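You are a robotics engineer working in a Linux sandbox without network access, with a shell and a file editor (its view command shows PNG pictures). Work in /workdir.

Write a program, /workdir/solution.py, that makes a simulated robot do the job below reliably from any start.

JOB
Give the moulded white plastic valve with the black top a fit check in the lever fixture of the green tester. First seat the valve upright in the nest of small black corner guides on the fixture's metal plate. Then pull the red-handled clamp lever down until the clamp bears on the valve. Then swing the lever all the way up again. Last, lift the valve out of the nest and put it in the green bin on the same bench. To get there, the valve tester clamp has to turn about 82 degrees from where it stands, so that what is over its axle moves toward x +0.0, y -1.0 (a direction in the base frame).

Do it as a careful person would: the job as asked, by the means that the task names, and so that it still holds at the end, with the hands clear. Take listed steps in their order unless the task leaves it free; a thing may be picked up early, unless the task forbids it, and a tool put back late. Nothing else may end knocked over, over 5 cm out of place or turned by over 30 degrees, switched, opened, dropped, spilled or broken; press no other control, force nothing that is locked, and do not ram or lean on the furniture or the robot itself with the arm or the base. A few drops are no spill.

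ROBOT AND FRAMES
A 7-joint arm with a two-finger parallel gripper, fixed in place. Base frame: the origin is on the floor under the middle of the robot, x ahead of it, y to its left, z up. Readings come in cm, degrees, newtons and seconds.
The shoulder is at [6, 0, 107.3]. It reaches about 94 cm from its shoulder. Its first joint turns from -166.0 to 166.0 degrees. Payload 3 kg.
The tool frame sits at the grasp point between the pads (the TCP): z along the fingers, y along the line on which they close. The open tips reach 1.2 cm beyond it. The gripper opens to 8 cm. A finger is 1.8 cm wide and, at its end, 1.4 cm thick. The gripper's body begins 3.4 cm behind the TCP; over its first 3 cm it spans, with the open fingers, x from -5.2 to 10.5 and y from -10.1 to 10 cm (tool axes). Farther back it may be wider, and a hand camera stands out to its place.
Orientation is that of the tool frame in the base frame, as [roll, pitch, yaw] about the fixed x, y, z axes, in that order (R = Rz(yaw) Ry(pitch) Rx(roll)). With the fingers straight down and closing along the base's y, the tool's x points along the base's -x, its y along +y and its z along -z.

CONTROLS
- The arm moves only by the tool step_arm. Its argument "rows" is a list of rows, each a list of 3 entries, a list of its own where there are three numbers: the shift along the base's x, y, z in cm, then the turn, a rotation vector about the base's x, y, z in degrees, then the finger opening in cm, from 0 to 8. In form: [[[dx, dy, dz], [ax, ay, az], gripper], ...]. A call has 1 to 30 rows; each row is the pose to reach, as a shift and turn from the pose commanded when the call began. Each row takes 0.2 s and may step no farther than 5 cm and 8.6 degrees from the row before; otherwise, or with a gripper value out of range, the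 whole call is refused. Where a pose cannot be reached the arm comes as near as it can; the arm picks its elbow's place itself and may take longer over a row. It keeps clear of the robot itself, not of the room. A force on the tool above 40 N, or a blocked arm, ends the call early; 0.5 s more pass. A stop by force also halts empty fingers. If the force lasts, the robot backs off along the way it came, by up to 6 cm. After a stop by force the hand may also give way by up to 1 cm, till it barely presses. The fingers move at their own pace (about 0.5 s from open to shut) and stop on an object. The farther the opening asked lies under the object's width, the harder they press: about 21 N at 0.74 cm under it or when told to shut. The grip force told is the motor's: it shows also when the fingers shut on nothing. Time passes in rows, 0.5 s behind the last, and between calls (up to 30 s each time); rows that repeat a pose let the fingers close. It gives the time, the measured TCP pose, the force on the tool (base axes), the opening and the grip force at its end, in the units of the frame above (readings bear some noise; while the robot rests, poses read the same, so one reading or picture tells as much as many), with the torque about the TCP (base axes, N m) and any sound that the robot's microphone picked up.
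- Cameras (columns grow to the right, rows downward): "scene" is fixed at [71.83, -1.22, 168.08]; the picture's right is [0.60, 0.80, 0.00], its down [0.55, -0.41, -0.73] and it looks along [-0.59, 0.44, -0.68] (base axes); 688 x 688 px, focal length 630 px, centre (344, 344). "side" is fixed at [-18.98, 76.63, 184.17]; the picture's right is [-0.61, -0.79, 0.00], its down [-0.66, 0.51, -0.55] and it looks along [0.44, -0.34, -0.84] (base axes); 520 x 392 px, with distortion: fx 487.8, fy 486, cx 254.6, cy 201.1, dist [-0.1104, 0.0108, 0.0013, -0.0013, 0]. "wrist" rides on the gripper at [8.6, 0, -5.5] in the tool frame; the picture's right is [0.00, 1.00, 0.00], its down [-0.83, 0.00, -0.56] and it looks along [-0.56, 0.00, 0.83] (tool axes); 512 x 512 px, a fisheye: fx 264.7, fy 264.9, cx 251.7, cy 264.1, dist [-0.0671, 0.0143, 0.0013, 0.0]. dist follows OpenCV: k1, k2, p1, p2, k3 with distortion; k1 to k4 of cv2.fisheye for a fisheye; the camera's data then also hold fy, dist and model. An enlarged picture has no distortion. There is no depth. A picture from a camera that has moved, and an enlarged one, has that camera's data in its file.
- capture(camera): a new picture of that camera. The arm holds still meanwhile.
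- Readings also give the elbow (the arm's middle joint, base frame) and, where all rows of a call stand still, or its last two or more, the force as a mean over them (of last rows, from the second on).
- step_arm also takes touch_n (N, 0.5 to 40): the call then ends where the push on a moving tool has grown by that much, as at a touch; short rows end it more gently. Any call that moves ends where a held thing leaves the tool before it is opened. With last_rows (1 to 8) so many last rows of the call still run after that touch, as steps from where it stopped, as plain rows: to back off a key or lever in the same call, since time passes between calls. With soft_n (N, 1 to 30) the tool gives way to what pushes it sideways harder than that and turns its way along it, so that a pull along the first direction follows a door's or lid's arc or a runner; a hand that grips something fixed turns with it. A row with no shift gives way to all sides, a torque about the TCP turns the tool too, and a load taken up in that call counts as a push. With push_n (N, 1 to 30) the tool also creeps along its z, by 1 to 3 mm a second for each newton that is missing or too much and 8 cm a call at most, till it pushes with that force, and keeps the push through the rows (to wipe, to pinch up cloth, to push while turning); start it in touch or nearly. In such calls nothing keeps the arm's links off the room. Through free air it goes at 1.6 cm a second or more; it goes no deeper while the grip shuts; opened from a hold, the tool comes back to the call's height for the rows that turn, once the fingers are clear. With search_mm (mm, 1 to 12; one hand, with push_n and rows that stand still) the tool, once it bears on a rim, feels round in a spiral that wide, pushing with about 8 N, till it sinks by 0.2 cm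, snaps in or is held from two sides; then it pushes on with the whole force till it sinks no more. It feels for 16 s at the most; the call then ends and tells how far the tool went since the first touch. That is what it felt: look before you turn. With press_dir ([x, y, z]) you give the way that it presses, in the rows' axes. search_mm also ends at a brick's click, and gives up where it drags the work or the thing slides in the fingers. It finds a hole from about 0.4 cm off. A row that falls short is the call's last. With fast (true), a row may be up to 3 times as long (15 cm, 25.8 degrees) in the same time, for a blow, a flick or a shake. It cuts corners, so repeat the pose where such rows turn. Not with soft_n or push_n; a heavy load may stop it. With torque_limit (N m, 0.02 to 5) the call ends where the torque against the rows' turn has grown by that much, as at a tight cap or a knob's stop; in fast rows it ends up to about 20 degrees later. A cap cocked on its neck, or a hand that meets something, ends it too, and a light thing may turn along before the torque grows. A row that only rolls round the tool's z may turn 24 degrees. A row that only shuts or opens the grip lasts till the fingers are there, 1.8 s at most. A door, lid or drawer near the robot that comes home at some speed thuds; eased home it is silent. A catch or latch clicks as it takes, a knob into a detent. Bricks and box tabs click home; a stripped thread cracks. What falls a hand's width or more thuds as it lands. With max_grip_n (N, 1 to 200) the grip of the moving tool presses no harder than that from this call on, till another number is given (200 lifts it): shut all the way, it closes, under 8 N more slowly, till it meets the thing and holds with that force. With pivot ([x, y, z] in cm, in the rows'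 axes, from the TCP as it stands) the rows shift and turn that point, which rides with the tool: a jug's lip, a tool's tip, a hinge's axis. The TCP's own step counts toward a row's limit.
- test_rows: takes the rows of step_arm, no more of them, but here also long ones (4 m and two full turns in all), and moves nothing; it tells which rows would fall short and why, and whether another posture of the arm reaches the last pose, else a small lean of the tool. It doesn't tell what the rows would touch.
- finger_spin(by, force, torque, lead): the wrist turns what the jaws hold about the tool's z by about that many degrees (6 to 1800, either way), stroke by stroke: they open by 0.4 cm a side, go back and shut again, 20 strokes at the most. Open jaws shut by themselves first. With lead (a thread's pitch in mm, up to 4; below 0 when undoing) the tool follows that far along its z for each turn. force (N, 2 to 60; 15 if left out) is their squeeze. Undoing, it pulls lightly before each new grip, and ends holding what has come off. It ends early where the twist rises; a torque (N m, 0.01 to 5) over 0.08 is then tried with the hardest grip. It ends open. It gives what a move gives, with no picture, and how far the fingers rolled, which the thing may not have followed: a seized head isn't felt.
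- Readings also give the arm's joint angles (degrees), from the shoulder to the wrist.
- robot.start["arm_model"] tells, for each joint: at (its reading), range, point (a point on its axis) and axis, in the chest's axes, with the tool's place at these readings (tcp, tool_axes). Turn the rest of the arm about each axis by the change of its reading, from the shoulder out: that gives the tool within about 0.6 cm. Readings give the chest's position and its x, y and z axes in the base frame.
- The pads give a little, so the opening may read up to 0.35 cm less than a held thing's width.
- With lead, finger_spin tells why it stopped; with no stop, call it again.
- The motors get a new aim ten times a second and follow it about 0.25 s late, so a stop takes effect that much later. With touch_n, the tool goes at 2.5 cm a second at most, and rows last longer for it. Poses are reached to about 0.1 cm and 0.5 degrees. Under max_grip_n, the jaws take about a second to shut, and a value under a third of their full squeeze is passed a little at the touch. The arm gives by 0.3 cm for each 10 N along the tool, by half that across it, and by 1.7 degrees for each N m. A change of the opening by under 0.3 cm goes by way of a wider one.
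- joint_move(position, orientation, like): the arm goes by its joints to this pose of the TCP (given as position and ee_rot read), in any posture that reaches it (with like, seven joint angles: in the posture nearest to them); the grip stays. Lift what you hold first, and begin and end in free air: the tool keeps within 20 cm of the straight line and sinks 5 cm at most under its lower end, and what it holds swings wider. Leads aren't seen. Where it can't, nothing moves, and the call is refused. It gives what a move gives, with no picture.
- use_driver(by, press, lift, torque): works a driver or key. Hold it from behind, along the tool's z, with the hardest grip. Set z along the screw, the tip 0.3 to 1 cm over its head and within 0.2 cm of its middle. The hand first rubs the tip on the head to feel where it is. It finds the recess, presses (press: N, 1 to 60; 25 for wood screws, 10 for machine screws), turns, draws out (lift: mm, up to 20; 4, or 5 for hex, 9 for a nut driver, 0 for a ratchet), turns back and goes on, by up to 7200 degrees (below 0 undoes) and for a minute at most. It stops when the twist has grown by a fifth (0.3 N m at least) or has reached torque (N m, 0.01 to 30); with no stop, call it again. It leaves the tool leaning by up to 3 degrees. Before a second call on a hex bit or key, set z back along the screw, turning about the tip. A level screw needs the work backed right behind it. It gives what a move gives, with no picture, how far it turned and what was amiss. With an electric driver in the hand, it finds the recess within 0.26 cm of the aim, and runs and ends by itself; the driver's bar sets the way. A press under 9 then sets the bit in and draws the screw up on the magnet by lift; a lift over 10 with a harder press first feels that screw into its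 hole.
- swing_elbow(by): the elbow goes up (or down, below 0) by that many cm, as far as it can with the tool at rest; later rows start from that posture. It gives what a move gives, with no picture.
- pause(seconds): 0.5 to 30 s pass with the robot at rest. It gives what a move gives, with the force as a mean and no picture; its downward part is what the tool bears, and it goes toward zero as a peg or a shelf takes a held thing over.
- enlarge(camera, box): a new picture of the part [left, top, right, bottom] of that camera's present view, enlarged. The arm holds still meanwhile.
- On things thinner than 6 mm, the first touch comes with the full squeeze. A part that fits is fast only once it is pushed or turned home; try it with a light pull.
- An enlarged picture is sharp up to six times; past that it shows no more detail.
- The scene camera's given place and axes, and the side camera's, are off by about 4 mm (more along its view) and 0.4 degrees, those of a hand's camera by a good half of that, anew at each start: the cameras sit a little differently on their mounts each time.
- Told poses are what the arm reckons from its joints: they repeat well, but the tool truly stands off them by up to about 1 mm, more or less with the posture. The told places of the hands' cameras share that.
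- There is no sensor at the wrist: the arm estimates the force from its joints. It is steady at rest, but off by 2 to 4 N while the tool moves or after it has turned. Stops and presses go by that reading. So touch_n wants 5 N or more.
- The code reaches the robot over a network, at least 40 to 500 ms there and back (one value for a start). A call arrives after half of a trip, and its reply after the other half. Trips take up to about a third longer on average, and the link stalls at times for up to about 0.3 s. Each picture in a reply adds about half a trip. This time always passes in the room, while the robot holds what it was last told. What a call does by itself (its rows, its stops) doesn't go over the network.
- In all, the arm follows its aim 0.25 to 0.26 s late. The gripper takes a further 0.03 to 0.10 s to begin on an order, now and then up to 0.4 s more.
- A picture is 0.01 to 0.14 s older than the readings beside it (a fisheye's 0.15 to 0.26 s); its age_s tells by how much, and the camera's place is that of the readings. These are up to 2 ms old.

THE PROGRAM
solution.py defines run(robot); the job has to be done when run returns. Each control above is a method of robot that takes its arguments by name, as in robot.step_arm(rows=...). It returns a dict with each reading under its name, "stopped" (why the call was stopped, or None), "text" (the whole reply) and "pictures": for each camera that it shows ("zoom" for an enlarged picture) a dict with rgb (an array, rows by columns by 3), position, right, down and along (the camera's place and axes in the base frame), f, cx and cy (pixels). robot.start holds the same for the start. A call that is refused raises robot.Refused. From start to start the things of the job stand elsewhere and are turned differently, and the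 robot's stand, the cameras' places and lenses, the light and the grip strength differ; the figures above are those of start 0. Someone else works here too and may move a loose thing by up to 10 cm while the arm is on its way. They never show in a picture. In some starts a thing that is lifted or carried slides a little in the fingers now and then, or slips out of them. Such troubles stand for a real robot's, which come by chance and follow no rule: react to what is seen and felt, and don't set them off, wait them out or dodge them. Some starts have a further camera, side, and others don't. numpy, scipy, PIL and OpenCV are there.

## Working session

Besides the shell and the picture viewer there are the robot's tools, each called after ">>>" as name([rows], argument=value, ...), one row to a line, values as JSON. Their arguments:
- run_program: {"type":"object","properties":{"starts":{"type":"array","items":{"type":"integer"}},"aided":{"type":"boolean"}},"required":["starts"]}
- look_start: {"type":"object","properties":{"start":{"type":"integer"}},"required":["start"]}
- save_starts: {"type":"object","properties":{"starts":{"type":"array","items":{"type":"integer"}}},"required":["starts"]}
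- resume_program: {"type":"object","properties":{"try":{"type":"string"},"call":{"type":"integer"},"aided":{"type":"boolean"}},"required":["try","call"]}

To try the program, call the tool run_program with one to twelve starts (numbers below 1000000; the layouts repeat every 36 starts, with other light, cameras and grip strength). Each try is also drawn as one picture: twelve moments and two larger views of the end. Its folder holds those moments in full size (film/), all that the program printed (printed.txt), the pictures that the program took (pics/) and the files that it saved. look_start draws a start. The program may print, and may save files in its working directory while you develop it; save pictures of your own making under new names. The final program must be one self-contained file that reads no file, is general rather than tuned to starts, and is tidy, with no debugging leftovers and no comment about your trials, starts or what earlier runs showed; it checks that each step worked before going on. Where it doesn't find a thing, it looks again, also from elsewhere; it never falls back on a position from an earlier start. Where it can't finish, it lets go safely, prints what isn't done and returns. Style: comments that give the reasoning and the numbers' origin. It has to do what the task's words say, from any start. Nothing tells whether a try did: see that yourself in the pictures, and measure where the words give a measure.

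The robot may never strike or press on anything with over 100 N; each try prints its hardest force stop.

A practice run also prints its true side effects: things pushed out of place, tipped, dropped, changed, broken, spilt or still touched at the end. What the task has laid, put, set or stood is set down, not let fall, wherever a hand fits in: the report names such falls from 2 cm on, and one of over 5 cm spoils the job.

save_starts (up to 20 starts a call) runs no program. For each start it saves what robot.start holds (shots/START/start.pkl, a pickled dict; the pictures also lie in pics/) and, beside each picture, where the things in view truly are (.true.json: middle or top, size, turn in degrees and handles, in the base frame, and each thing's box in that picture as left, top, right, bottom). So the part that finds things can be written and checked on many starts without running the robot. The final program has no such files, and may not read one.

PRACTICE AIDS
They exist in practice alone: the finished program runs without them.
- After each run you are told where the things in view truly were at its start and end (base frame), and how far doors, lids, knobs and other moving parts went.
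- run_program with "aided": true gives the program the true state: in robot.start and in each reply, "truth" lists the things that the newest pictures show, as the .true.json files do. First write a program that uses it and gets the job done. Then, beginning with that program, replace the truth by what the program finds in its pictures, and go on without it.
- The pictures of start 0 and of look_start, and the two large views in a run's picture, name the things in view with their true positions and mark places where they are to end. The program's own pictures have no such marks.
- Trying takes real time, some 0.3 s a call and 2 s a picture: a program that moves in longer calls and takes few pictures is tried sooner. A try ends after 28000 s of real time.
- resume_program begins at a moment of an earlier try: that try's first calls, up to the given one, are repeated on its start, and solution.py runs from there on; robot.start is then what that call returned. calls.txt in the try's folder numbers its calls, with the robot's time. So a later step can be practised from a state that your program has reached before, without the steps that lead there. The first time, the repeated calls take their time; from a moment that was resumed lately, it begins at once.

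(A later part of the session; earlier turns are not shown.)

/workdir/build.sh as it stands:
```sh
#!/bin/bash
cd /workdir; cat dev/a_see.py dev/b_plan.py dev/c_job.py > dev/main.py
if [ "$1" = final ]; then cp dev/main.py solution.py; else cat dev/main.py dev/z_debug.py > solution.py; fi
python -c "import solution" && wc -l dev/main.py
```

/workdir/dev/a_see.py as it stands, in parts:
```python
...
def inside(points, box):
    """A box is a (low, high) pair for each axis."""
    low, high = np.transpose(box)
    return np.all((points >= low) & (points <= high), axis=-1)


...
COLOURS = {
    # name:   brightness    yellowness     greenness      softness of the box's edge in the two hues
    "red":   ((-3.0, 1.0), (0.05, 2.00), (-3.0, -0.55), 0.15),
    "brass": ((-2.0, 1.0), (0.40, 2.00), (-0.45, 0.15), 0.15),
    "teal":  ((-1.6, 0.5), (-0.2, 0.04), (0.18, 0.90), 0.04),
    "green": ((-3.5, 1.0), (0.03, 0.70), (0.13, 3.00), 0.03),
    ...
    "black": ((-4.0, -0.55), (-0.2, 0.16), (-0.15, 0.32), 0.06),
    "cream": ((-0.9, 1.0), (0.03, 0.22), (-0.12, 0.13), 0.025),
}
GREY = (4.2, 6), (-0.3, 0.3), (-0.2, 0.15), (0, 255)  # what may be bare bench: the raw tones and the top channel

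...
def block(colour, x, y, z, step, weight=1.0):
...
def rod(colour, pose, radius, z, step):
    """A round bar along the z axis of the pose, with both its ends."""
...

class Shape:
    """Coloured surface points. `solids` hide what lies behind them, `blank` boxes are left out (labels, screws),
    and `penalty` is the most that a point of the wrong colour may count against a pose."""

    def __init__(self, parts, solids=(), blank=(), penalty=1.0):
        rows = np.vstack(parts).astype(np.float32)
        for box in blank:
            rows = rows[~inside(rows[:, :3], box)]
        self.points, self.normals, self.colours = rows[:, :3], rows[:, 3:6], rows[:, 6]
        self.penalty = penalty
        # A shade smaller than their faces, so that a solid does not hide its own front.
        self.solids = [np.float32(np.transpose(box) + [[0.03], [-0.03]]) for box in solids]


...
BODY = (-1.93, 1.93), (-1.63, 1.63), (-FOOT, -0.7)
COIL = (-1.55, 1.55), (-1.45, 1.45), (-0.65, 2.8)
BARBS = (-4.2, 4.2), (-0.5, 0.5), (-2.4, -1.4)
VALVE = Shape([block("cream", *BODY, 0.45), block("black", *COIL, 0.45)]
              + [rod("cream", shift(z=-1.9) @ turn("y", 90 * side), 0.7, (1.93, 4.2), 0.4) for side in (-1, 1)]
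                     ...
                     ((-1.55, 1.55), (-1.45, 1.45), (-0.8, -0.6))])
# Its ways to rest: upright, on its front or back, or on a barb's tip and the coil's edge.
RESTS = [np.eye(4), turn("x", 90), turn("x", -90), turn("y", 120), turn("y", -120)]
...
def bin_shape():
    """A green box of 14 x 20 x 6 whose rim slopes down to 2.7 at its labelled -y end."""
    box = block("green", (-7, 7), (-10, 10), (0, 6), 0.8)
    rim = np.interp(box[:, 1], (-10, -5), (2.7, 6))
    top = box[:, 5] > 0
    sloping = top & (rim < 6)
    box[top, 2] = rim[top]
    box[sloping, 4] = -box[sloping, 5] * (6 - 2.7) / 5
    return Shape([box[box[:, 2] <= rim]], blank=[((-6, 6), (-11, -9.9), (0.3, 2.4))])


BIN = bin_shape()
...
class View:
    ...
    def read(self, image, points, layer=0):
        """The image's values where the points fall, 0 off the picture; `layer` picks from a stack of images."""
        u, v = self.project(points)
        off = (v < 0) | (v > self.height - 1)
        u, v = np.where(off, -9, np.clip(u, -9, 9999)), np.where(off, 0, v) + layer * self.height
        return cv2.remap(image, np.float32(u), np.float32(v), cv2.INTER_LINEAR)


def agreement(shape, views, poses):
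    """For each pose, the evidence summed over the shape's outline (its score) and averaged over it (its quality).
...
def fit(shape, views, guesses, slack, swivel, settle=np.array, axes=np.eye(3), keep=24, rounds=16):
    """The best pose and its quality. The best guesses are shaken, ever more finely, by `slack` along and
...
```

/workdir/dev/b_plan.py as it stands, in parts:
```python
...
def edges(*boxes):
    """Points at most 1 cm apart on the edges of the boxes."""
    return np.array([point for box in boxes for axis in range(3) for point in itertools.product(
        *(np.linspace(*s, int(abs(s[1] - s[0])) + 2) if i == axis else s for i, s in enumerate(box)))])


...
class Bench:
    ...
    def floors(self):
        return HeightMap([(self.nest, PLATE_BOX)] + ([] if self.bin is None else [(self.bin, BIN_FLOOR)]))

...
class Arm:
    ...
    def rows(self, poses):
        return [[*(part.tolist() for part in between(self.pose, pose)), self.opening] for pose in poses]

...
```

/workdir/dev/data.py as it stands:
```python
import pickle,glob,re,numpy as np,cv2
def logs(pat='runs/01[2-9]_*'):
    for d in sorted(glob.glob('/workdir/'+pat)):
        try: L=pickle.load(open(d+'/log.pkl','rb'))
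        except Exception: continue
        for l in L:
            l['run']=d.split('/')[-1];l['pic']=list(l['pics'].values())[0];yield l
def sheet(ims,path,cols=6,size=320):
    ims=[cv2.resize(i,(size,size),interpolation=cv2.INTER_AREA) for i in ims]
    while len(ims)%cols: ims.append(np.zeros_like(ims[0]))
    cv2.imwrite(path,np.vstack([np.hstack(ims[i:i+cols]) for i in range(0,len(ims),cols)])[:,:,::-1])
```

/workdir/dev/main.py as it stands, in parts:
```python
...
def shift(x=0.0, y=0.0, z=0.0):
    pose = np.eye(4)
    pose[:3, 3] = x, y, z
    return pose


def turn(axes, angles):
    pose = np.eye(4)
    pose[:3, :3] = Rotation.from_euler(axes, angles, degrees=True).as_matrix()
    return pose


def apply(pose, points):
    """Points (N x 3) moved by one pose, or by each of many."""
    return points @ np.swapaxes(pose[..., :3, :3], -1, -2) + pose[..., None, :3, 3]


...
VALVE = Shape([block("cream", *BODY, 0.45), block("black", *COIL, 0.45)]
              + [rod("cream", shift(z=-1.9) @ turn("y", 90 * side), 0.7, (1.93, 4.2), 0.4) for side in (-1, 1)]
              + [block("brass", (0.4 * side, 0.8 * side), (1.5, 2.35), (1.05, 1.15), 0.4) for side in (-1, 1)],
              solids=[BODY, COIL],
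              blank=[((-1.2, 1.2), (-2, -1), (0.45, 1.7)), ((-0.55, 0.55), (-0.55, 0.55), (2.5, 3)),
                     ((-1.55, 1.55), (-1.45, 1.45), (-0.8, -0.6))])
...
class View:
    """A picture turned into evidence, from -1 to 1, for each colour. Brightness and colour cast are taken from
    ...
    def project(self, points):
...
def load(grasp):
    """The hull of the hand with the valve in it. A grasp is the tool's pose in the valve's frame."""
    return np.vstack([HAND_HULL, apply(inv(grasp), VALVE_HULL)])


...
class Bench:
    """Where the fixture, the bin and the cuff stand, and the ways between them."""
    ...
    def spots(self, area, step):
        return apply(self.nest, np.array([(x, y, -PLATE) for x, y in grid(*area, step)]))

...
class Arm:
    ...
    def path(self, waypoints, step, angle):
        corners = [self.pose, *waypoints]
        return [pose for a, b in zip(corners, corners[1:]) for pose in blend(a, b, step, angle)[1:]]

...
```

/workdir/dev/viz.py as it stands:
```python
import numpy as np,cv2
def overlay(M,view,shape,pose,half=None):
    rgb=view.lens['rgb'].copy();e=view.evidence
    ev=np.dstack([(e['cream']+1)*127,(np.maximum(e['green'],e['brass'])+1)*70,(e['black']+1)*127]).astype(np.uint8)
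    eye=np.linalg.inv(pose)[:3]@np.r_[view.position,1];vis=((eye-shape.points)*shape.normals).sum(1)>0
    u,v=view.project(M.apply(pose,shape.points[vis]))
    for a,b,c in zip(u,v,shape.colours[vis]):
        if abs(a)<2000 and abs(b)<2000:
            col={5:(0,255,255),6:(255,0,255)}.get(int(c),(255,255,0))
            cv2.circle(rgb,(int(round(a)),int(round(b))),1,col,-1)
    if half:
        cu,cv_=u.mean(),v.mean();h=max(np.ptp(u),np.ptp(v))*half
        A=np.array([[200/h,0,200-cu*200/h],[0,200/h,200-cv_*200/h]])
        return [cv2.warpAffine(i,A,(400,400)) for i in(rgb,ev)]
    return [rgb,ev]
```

>>> run_program(starts=[2,71], aided=true)

```text
start 2: the program ran to its end; ended at 133 s after 63 calls; force stops 0; side effects: none; picture: runs/015_start2/film.png
truly, at the start (base frame, cm): solenoid valve middle [43.4, 21.1, 88.3], turned -126.0 degrees; valve tester nest top [58.7, 37.5, 87.0], turned -45.0 degrees; valve tester clamp middle [63.3, 42.0, 106.8], turned to 85.0 degrees (shut -3.0, open 85.0); parts bin middle [49.8, 9.2, 88.0], turned 150.0 degrees; valve tester power switch middle [64.8, 19.9, 95.0], turned to 90.0 degrees (shut 0.0, open 90.0); valve tester air dial middle [70.3, 14.4, 95.0], turned to 0.0 degrees (shut 0.0, open 120.0)
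truly, at the end (base frame, cm): solenoid valve middle [48.8, 8.4, 88.6], turned -80.0 degrees; valve tester nest top [58.7, 37.5, 87.0], turned -45.0 degrees; valve tester clamp middle [63.3, 42.0, 106.8], turned to 85.0 degrees (shut -3.0, open 85.0); parts bin middle [49.7, 9.2, 88.0], turned 150.0 degrees; valve tester power switch middle [64.8, 19.9, 95.0], turned to 90.0 degrees (shut 0.0, open 90.0); valve tester air dial middle [70.3, 14.4, 95.0], turned to 0.0 degrees (shut 0.0, open 120.0); valve tester start button middle [76.2, 9.3, 95.0], slid to -0.0 (shut 0.0, open 0.4); valve tester right sealing cup middle [63.6, 32.5, 88.7], slid to -0.0 (shut 0.0, open 2.6); hose cuff middle [28.6, 27.2, 87.7], turned 45.0 degrees; valve tester left sealing cup middle [53.8, 42.4, 88.7], slid to -0.0 (shut 0.0, open 2.6)
truly, parts that move: valve tester clamp turns from -3 (shut) to 85 (open) degrees: 85 at the start, -0.6 to 85 on the way, 85 at the end; valve tester power switch turns from 0 (shut) to 90 (open) degrees: 90 at the start, 90 to 90 on the way, 90 at the end; valve tester air dial turns from 0 (shut) to 120 (open) degrees: 0 at the start, 0 to 0 on the way, 0 at the end; valve tester start button slides from 0 (shut) to 4 (open) mm: -0 at the start, -0 to -0 on the way, -0 at the end; valve tester right sealing cup slides from 0 (shut) to 26 (open) mm: -0 at the start, -0 to -0 on the way, -0 at the end; valve tester left sealing cup slides from 0 (shut) to 26 (open) mm: -0 at the start, -0 to -0 on the way, -0 at the end
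  117 held [0.91] fit [ 0.4 -0.   1.9] side -0 lean 14 at true [0.1 0.  2.2] 0 ADOPTED

start 71: the program ran to its end; ended at 136 s after 64 calls; force stops 0; side effects: none; picture: runs/015_start71/film.png
truly, at the start (base frame, cm): solenoid valve middle [10.8, 29.6, 88.3], turned 161.0 degrees; valve tester nest top [15.0, 63.0, 87.0], turned 0.0 degrees; valve tester clamp middle [15.0, 69.5, 106.8], turned to 85.0 degrees (shut -3.0, open 85.0); parts bin middle [51.5, 35.4, 88.0], turned 111.0 degrees; hose cuff middle [1.0, 33.3, 87.7], turned 90.0 degrees
truly, at the end (base frame, cm): solenoid valve middle [15.3, 62.7, 90.3], turned 0.0 degrees; valve tester nest top [15.0, 63.0, 87.0], turned 0.0 degrees; valve tester clamp middle [15.0, 59.5, 95.7], turned to -0.6 degrees (shut -3.0, open 85.0); parts bin middle [51.5, 35.4, 88.0], turned 111.0 degrees; valve tester power switch middle [31.7, 54.9, 95.0], turned to 90.0 degrees (shut 0.0, open 90.0); valve tester right sealing cup middle [22.0, 63.0, 88.7], slid to -0.0 (shut 0.0, open 2.6); valve tester left sealing cup middle [8.0, 63.0, 88.7], slid to -0.0 (shut 0.0, open 2.6); hose cuff middle [1.0, 33.3, 87.7], turned 90.0 degrees; valve tester air dial middle [39.5, 54.9, 95.0], turned to 0.0 degrees (shut 0.0, open 120.0); valve tester start button middle [47.3, 55.4, 95.0], slid to -0.0 (shut 0.0, open 0.4); valve bench top drawer middle [26.0, 47.3, 67.3], slid to 0.0 (shut 0.0, open 38.2)
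truly, parts that move: valve tester clamp turns from -3 (shut) to 85 (open) degrees: 85 at the start, -0.6 to 85 on the way, -0.6 at the end; valve tester power switch turns from 0 (shut) to 90 (open) degrees: 90 at the start, 90 to 90 on the way, 90 at the end; valve tester air dial turns from 0 (shut) to 120 (open) degrees: 0 at the start, 0 to 0 on the way, 0 at the end; valve tester right sealing cup slides from 0 (shut) to 26 (open) mm: -0 at the start, -0 to -0 on the way, -0 at the end; valve tester start button slides from 0 (shut) to 4 (open) mm: -0 at the start, -0 to -0 on the way, -0 at the end; valve tester left sealing cup slides from 0 (shut) to 26 (open) mm: -0 at the start, -0 to -0 on the way, -0 at the end; valve bench top drawer slides from 0 (shut) to 382 (open) mm: 0 at the start, 0 to 0 on the way, 0 at the end; valve bench middle drawer slides from 0 (shut) to 382 (open) mm: 0 at the start, 0 to 0 on the way, 0 at the end
   66 held [0.73] fit [0.3 0.  1.3] side -0 lean 27 at true [0.5 0.  1.4] 0 ADOPTED
   72 held [0.73] fit [-0.1  0.   1.5] side -0 lean 27 at true [0.5 0.1 1.4] 8 ADOPTED
   76 held [0.82] fit [-0.6  0.   2.2] side -0 lean 32 at true [0.5 0.  1.5] 13 ADOPTED
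   85 plan ('side -0 lean 28 at [0.  0.  1.5]', '[-0.   0.   3.3] yaw -0 tilt 0', 9, 9)
  131 swing False 10.71 [ -0.3 -18.2   0. ] [-3.6  8.5  2.5] 2.18
Stopped: the clamp did not come down on the valve. Not done: pull the clamp down on it; swing the lever up; put the valve in the bin.
```

```bash
cd /workdir && cat runs/015_start2/trace.txt; echo; cat runs/015_start71/trace.txt
```

```text
    7 loose [1.0, 0.93] bin [ 14.  -27.2  -2. ] yaw 15 tilt 0 err [-1.2 -0.8] -0 cuff [-13.7 -28.6]
    7 nest [0.51] err [-0.2 -0.1] -0
   17 nest [0.7] err [-0.2 -0.1] -0
   22 loose [1.0, 0.92] bin [ 13.7 -27.3  -2. ] yaw 15 tilt 0 err [-1.1 -0.8] -0 cuff [-14.1 -28.6]
   22 valve [0.79, 0.79] [  0.8 -22.4   1.3] yaw 99 tilt 0 err [-0.2 -0. ] -0
   22 plan ('side 180 lean 14 at [0.  0.  1.5]', '[-0.   0.   3.3] yaw 180 tilt 0', -66, 9)
   32 valve [0.72, 0.71] [  1.1 -22.3   1.3] yaw -81 tilt 0 err [ 0.  -0.2] -0
   39 pick True 3.19
   44 held [0.67] fit [1.  0.  0.5] side 180 lean 17 a true [0.5 0.  1.6] 0 
   47 held [0.71] fit [0.7 0.  0.9] side 180 lean 20 a true [0.5 0.  1.5] 1 
   47 carry True 3.19 [ 0.1 -0.5  8. ] yaw -
   52 set_down True [0.  0.1 0.1] [-1.4 -0.2  0. ]
   54 valve [0.8, 0.81] [-0.1 -0.1  3.3] yaw -0 tilt 0 err [-0. -0.] -1
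   59 lever seen 86.00 85.00
   64   arc from 84.99 [  0.  -18.3   0. ] [ 1.2  0.1 -0.2] 2.18
   66   arc from 66.47 [  0.1 -18.2   0. ] [ 2.3 -2.5 -0.3] 2.18
   68   arc from 47.45 [  0.1 -18.3   0. ] [ 2.9 -1.4 -0.5] 2.18
   70   arc from 28.67 [  0.1 -18.3  -0. ] [3.3 0.2 0.2] 2.18
   71   arc from 10.08 [  0.1 -18.3   0. ] [ 3.7 -1.1  0.8] 2.18
   76 swing True -1.06 [  0.1 -18.3   0. ] [ 5.2 -1.3  2.2] 2.18
   76   arc from -1.06 [  0.1 -18.3   0. ] [ 5.2 -1.3  2.2] 2.18
   78   arc from 14.53 [  0.1 -18.3   0. ] [ 4.4  0.3 -1.1] 2.18
   80   arc from 30.99 [  0.1 -18.3   0. ] [ 3.7  0.9 -1.3] 2.18
   82   arc from 46.94 [  0.1 -18.3   0. ] [ 3.2  0.7 -1. ] 2.18
   84   arc from 62.89 [  0.1 -18.3  -0. ] [ 2.5  2.4 -0.5] 2.18
   86   arc from 79.31 [  0.1 -18.3   0. ] [ 0.6  1.3 -1.2] 2.18
   90 swing True 85.12 [  0.  -18.4   0. ] [-0.3  1.7 -2.5] 2.18
   93 lever seen 85.50 85.00
   98 loose [1.0, 0.92] bin [ 13.7 -27.4  -2. ] yaw 15 tilt 0 err [-1.2 -0.9] -1 cuff [-14.  -28.7]
   98 plan ('side -0 lean 14 at [-0.  -0.2  2.2]', '[ 13.7 -27.4   1.6] yaw -35 tilt 0', 9, -1)
  105 valve [0.79, 0.79] [-0.1 -0.2  3.3] yaw 0 tilt 0 err [-0.1 -0.1] 0
  112 pick True 3.19
  117 held [0.91] fit [ 0.4 -0.   1.9] side -0 lean 14 at true [0.1 0.  2.2] 0 ADOPTED
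  121 held [0.88] fit [ 0.3 -0.   2. ] side -0 lean 13 at true [0.2 0.1 2.3] 0 
  121 carry True 3.19 [ 13.3 -27.9   6.8] ya
  125 set_down True [-0.  -0.   0.2] [ 0.2  0.7 -1. ]
  128 valve [0.39, 0.39] [ 13.8 -27.4   1.6] yaw -35 tilt 0 err [-0.  -0.1] -0
  133 loose [0.87, 0.92] bin [ 13.6 -27.2  -2. ] yaw 15 tilt 0 err [-1.  -0.6] -1 cuff [-14.1 -28.6]
  133 cpu 31.91

    0   short row 1, 2 (row 1: the arm would meet the robot's body; short by 10.0 cm and 22.0 degrees; another posture of th
    9   short row 1, 2, 3 (row 1: the arm would meet the robot's body; short by 8.2 cm and 5.0 degrees; another posture of t
   12   short row 2, 3 (row 2: the arm would meet the robot's body; short by 12.5 cm and 4.0 degrees; another posture of the
   24 loose [1.0, 0.9] bin [ 37.8 -25.6  -2. ] yaw 115 tilt 0 err [0.3 0.3] 2 cuff [-12.5 -30.1]
   24 nest [0.49] err [0.2 0.2] 0
   31 nest [0.71] err [0.3 0.3] 0
   36 loose [1.0, 0.9] bin [ 36.5 -27.8  -2. ] yaw 112 tilt 0 err [0.3 0.3] 2 cuff [-14.1 -29.7]
   36 valve [0.87, 0.86] [ -4.4 -33.4   1.3] yaw 160 tilt 0 err [0.2 0.3] -1
   36   short row 1, 2, 3 (row 1: the arm would meet the robot's body; short by 1.5 cm and 1.0 degrees; another posture of t
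   36   short row 1, 2, 3, 4 (row 1: the arm would meet the robot's body; short by 1.0 cm and 1.0 degrees; another posture o
   36   short row 1, 2, 3, 4 (row 1: the arm would meet the robot's body; short by 1.2 cm and 1.0 degrees; another posture o
   36   short row 1, 2, 3, 4, 5 (row 1: the arm would meet the robot's body; short by 6.7 cm and 8.0 degrees; another postur
   36   short row 2, 3, 4, 5, 6, 7, 8 (row 2: the arm would meet the robot's body; short by 7.0 cm and 8.0 degrees; another 
   36   short row 2, 3, 4, 5, 6 (row 2: the arm would meet the robot's body; short by 6.8 cm and 8.0 degrees; another postur
   36 plan ('side -0 lean 14 at [0.  0.  1.5]', '[-0.   0.   3.3] yaw -0 tilt 0', 169, 9)
   52 valve [0.85, 0.83] [ -4.9 -33.8   1.3] yaw 160 tilt 0 err [-0.3 -0.1] -1
   61 pick True 3.19
   66 held [0.73] fit [0.3 0.  1.3] side -0 lean 27 at true [0.5 0.  1.4] 0 ADOPTED
   72 held [0.73] fit [-0.1  0.   1.5] side -0 lean 27 at true [0.5 0.1 1.4] 8 ADOPTED
   76 held [0.82] fit [-0.6  0.   2.2] side -0 lean 32 at true [0.5 0.  1.5] 13 ADOPTED
   76 carry True 3.19 [ 0.1 -1.6  7.7] yaw -
   82 set_down True [-0.1  0.   0.4] [ 1.3 -0.3  1.2]
   85 valve [0.81, 0.82] [0.2 0.8 3.3] yaw 0 tilt 0 err [0.3 0.8] 0
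   85 plan ('side -0 lean 28 at [0.  0.  1.5]', '[-0.   0.   3.3] yaw -0 tilt 0', 9, 9)
   89 valve [0.82, 0.79] [0.2 0.7 3.3] yaw -0 tilt 0 err [0.3 0.6] 0
   97 pick True 3.19
  100 held [0.76] fit [0.9 0.  0.9] side -0 lean 28 at true [1.2 0.  1.1] 0 
  100 carry True 3.19 [ 0.  -1.   7.9] yaw -
  106 set_down True [0. 0. 0.] [ 0.5 -1.1  1.7]
  109 valve [0.8, 0.83] [ 0.3 -0.   3.3] yaw 0 tilt 0 err [0.3 0.6] 0
  114 lever seen 86.50 85.00
  120   arc from 85.22 [ -0.3 -18.3   0. ] [-5.3 -0.   0.9] 2.18
  122   arc from 66.34 [ -0.3 -18.3  -0. ] [-4.9  0.1  3. ] 2.18
  124   arc from 47.62 [ -0.3 -18.3   0. ] [-6.1  1.3  3.3] 2.18
  126   arc from 28.78 [ -0.3 -18.2   0. ] [-5.9  2.2  3.5] 2.18
  128   arc from 10.80 [ -0.3 -18.2   0. ] [-4. 12.  4.] 2.18
  131 swing False 10.71 [ -0.3 -18.2   0. ] [-3.6  8.5  2.5] 2.18
  136 cpu 25.81
```

```bash
cd /workdir && cat > dev/lg.py <<'E'
import sys,time,pickle,glob; sys.path.insert(0,'/workdir/dev')
import main as M
from main import *
from data import sheet
from viz import overlay
np.set_printoptions(precision=2,suppress=True,linewidth=200)
def P(t,dz=0,key='centre'): return shift(*t[key])@turn('z',t.get('yaw',0))@shift(z=dz)
def logs(*pats):
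    for pat in pats:
      for d in sorted(glob.glob('/workdir/runs/'+pat)):
        try: L=pickle.load(open(d+'/log.pkl','rb'))
        except Exception: continue
        for l in L:
            if 'bench' not in l: break
            l['run']=d.split('/')[-1];l['cam'],l['pic']=list(l['pics'].items())[0]
            if l['bench']:
                l['B']=B=Bench(l['bench'][0]);B.bin,B.cuff=l['bench'][1:]
            yield l
def V(l): return View(l['pic'],l['B'].spots(((-18,55),(-36,6)),1),l['tint'] if l['cam'] in('wrist','zoom') else None)
E
python - <<'E'
import sys; sys.path.insert(0,'dev')
from lg import *
ims=[]
for l in logs('015_*'):
    k=(l['run'][9:],round(l['clock']))
    if k in {('2',44),('2',117),('71',66),('71',85),('71',52),('2',128)}:
        print(k,l['tag']);G=P(l['T']['solenoid valve']);o=overlay(M,V(l),VALVE,G,.7);o2=overlay(M,V(l),VALVE,G,.7);ims+=o
sheet(ims,'pics/m.png',4,400)
E
```

```text
('2', 44) check_grasp
('2', 117) check_grasp
('2', 128) sight_valve
('71', 52) sight_valve
('71', 66) check_grasp
('71', 85) sight_valve
```

View /workdir/pics/m.png

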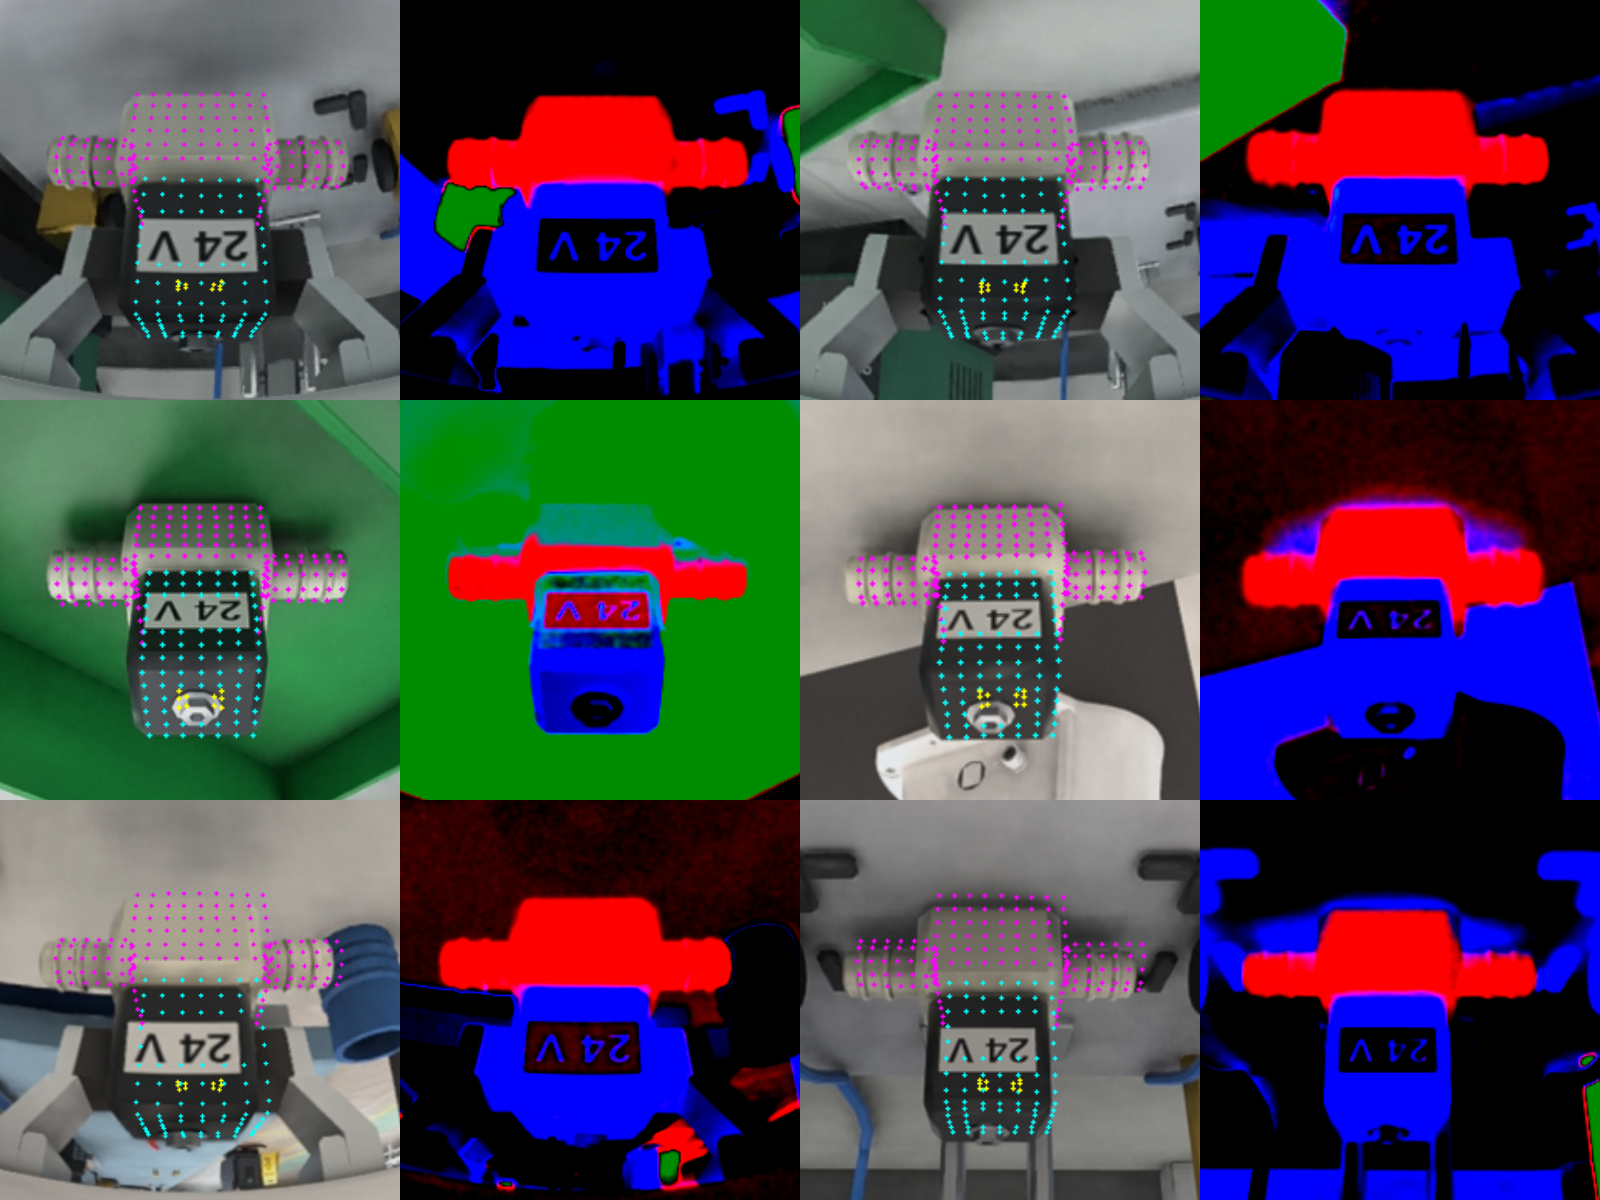

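```bash
cd /workdir && python - <<'E'
s=open('dev/a_see.py').read()
s=s.replace('''    "cream": ((-0.9, 1.0), (0.03, 0.22), (-0.12, 0.13), 0.025),
''','''    "cream": ((-0.9, 1.0), (0.03, 0.22), (-0.12, 0.13), 0.025),
    "paper": ((-0.8, 1.5), (-0.3, 0.30), (-0.25, 0.40), 0.06),
''')
a=s.index('VALVE = Shape(');b=s.index('# Its ways to rest')
s=s[:a]+'''LABEL = (-1.2, 1.2), (-1.5, -1.4), (0.45, 1.7)  # on the coil's front; its two brass terminals are on the back
NUT = (-0.55, 0.55), (-0.55, 0.55), (2.5, 3)
VALVE = Shape([block("cream", *BODY, 0.45), painted(painted(block("black", *COIL, 0.4), LABEL, "paper"), NUT, "paper")]
              + [rod("cream", shift(z=-1.9) @ turn("y", 90 * side), 0.7, (1.93, 4.2), 0.4) for side in (-1, 1)]
              + [block("brass", (0.4 * side, 0.8 * side), (1.5, 2.35), (1.05, 1.15), 0.4) for side in (-1, 1)],
              solids=[BODY, COIL], blank=[(*COIL[:2], (-0.8, -0.6))])
'''+s[b:]
s=s.replace('''class Shape:''','''def painted(rows, box, colour):
    rows[inside(rows[:, :3], box), 6] = list(COLOURS).index(colour)
    return rows


class Shape:''')
open('dev/a_see.py','w').write(s)
E
./build.sh; python - <<'E'
import sys; sys.path.insert(0,'dev')
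from lg import *
import data
L=list(logs('015_*'))
for l in L:
    if l['tag']=='survey':
        G=P(l['T']['parts bin'],-3);v=[V(l)];out=[]
        for f in(0,180):
            p,q=fit(BIN,v,[G@turn('z',f)],(1,1,0),(0,0,4),rounds=12);out+=[(p-G)[:2,3],'%.4f %.3f'%tuple(agreement(BIN,v,[p])[:,0])]
        print(l['run'],*out)
for l in L:
    G=P(l['T']['solenoid valve'])
    if l['tag']=='sight_valve':
        v=[V(l)];out=[];st=l['B'].floors().settle
        for f in(0,180):
            p,q=fit(VALVE,v,[G@turn('z',f)],(.5,.5,0),(0,0,6),st);out+=[(p-G)[:2,3],'%.4f %.2f'%tuple(agreement(VALVE,v,[p])[:,0])]
        print(l['run'],round(l['clock']),*out)
    if l['tag']=='check_grasp':
        v=[V(l)];E=l['tool']@inv(l['grasp'])
        p,q=fit(VALVE,v,[E,E@turn('z',180)],(.5,.2,.5),(0,8,0),axes=l['tool'][:3,:3]);print(l['run'],round(l['clock']),'held',l['tool'][:3,:3].T@(p-G)[:3,3],'tilt %.0f'%np.degrees(np.arccos(p[2,2])),l['T']['solenoid valve']['tilt'],'%.2f'%q)
E
```

```text
890 dev/main.py
015_start2 [-0.83 -0.27] 0.2083 1.000 [-1.17 -0.85] 0.2106 0.996
015_start2 [-0.79 -0.29] 0.2093 0.999 [-1.09 -0.73] 0.2117 0.996
015_start2 [-0.8  -0.26] 0.2106 1.000 [-1.16 -0.86] 0.2129 0.996
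015_start2 [-0.54  0.08] 0.1832 0.876 [-0.93 -0.66] 0.1852 0.870
015_start71 [0.34 0.29] 0.1150 0.998 [-1.18 -0.2 ] 0.1064 0.841
015_start71 [0.24 0.3 ] 0.1211 0.998 [-1.14 -0.17] 0.1122 0.846
015_start2 22 [-0.23 -0.04] 0.0118 0.74 [-0.21 -0.04] 0.0118 0.74
015_start2 32 [ 0.03 -0.14] 0.0810 0.77 [ 0.06 -0.16] 0.0628 0.58
015_start2 44 held [ 0.19 -0.08 -0.48] tilt 1 0 0.88
015_start2 47 held [ 0.33 -0.04 -0.51] tilt 1 1 0.87
015_start2 54 [-0.02 -0.07] 0.0917 0.86 [-0.02 -0.07] 0.0725 0.66
015_start2 105 [-0.09 -0.13] 0.0839 0.84 [-0.09 -0.11] 0.0667 0.65
015_start2 117 held [ 0.17 -0.11 -0.19] tilt 2 0 0.92
015_start2 121 held [ 0.37 -0.18 -0.61] tilt 3 0 0.83
015_start2 128 [ 0.08 -0.09] 0.0397 0.41 [ 0.18 -0.05] 0.0283 0.29
015_start71 36 [0.18 0.26] 0.0136 0.85 [0.18 0.26] 0.0125 0.77
015_start71 52 [-0.33 -0.1 ] 0.0902 0.88 [-0.32 -0.11] 0.0723 0.69
015_start71 66 held [-0.2  -0.45 -0.05] tilt 3 0 0.94
015_start71 72 held [-0.42 -0.46  0.08] tilt 4 8 0.92
015_start71 76 held [-0.52 -0.26  0.09] tilt 12 13 0.91
015_start71 85 [0.29 0.81] 0.0811 0.88 [0.33 0.7 ] 0.0653 0.69
015_start71 89 [0.26 0.59] 0.1065 0.88 [0.25 0.57] 0.0842 0.67
015_start71 100 held [-0.46 -0.28  0.06] tilt 6 0 0.92
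015_start71 109 [0.25 0.68] 0.1048 0.88 [0.27 0.62] 0.0807 0.66
```

```bash
cd /workdir && python - <<'E'
import sys; sys.path.insert(0,'dev')
from lg import *
import data
ims=[]
def wire(v,G):
    im=v.lens['rgb'].copy();im[(v.evidence['green']>0)&(cv2.erode((v.evidence['green']>0).astype(np.uint8),np.ones((3,3)))==0)]=(255,0,0)
    pts=np.array([(x,y,z) for x in(-7,7) for y,z in((-10,0),(-10,2.7),(-5,6),(10,6),(10,0))],float)
    u,w=v.project(apply(G,pts));h=max(np.ptp(u),np.ptp(w))*.62;s=260/h
    A=np.array([[s,0,260-u.mean()*s],[0,s,260-w.mean()*s]]);im=cv2.warpAffine(im,A,(520,520))
    for a,b in zip(u,w): cv2.circle(im,(int(a*s+A[0,2]),int(b*s+A[1,2])),3,(255,255,0),-1)
    return im
for l in logs('015_*'):
    if l['tag']=='survey' and round(l['clock']) in(22,36): ims.append(wire(V(l),P(l['T']['parts bin'],-3)))
for l in data.logs('runs/014_start[04]*'):
    if l['tag']=='over': ims.append(wire(View(l['pic']),P(l['T']['parts bin'],-3)))
sheet(ims[:3],'pics/m.png',3,520)
E
```

```text
(no output)
```

View /workdir/pics/m.png

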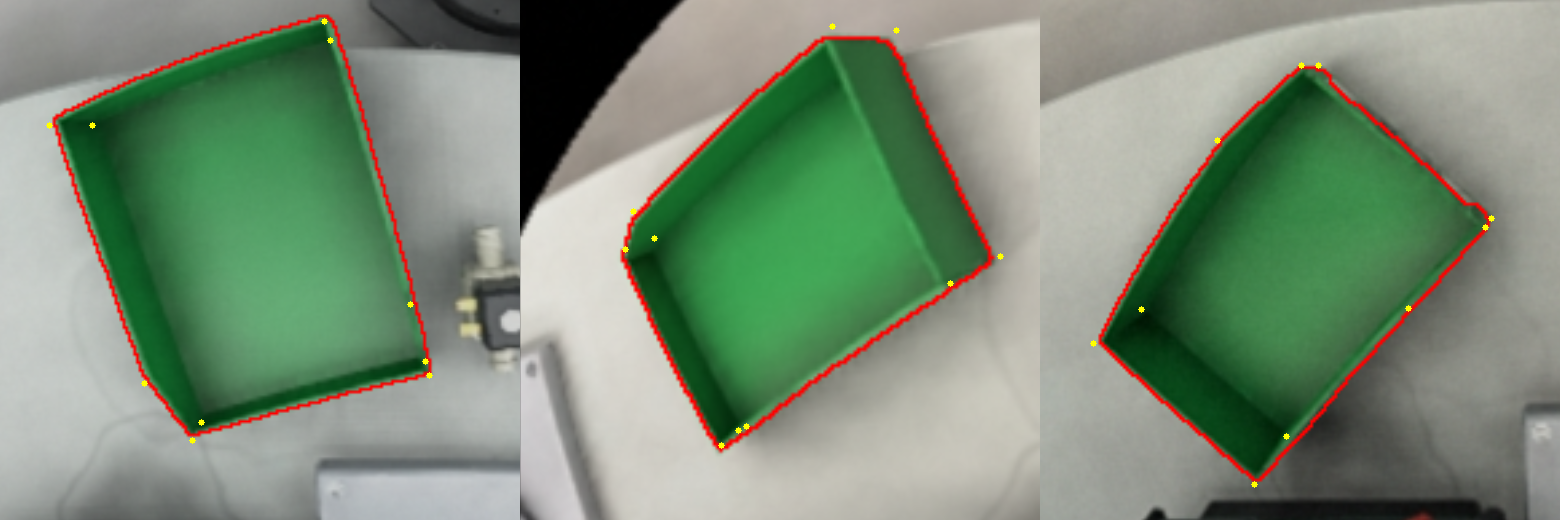

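```bash
cd /workdir && python - <<'E'
s=open('dev/a_see.py').read()
s=s.replace('''    box = block("green", (-7, 7), (-10, 10), (0, 6), 0.8)
''','''    box = block("green", (-7, 7), (-10, 10), (0, 6), 1.0)
    # Only its outline tells where it is, so the outermost points of each face are moved right onto the edges.
    box[:, :3] = np.where(inside(box[:, :3, None], [(0, 0)]), 0, 0) + box[:, :3]
    for axis, (low, high) in enumerate(((-7, 7), (-10, 10), (0, 6))):
        box[:, axis] = np.interp(box[:, axis], (low + 0.5, high - 0.5), (low, high))
''').replace('''    box[:, :3] = np.where(inside(box[:, :3, None], [(0, 0)]), 0, 0) + box[:, :3]
''','')
open('dev/a_see.py','w').write(s)
E
./build.sh; python - <<'E'
import sys; sys.path.insert(0,'dev')
from lg import *
import data
def t(name,v,G):
        out=[]
        for f in(0,180):
            p,q=fit(BIN,v,[G@turn('z',f)],(1,1,0),(0,0,4),rounds=12);out+=[(p-G)[:2,3],'%.4f %.3f'%tuple(agreement(BIN,v,[p])[:,0])]
        print(name,*out)
for l in logs('015_*'):
    if l['tag']=='survey': t(l['run'],[V(l)],P(l['T']['parts bin'],-3))
for l in data.logs('runs/014_*'):
    if l['tag'] in('over','binheld'): t(l['run']+l['tag'],[View(l['pic'],Bench(P(l['T']['valve tester nest'],key='top')).spots(((-18,55),(-36,6)),1))],P(l['T']['parts bin'],-3))
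E
```

```text
893 dev/main.py
015_start2 [-0.33 -0.09] 0.2014 0.985 [-1.13 -1.47] 0.1886 0.906
015_start2 [-0.3  -0.09] 0.2018 0.983 [-1.11 -1.44] 0.1891 0.904
015_start2 [-0.31 -0.12] 0.2031 0.983 [-1.11 -1.47] 0.1902 0.905
015_start2 [-0.27 -0.11] 0.1755 0.853 [-0.57 -0.63] 0.1619 0.773
015_start71 [0.41 0.46] 0.1104 0.966 [-0.79  0.01] 0.0947 0.742
015_start71 [0.4  0.44] 0.1170 0.974 [-0.65  0.03] 0.1008 0.754
014_start0over [0.18 0.33] 0.1578 0.919 [0.24 0.41] 0.1514 0.943
014_start0binheld [-0.11  0.08] 0.6641 0.692 [0.55 0.65] 0.6533 0.701
014_start12over [0.01 0.51] 0.0884 0.943 [-1.19 -0.23] 0.0757 0.713
014_start12binheld [0.18 0.42] 0.7114 0.732 [-2.35 -1.36] 0.6267 0.600
014_start47over [-0.04  0.27] 0.1310 0.916 [1.07 0.61] 0.1228 0.953
014_start47binheld [-0.19  0.31] 0.7342 0.761 [1.5  0.87] 0.6776 0.723
014_start71over [0.51 0.47] 0.1141 0.970 [-0.61 -0.03] 0.0987 0.752
014_start71binheld [0.35 0.32] 0.9711 0.986 [-3.28 -1.23] 0.9027 0.875
014_start79over [-0.66  0.31] 0.1280 0.888 [-0.56  0.68] 0.1207 0.895
014_start79binheld [-0.29  0.1 ] 0.0526 0.312 [0.44 4.81] 0.0470 0.329
```

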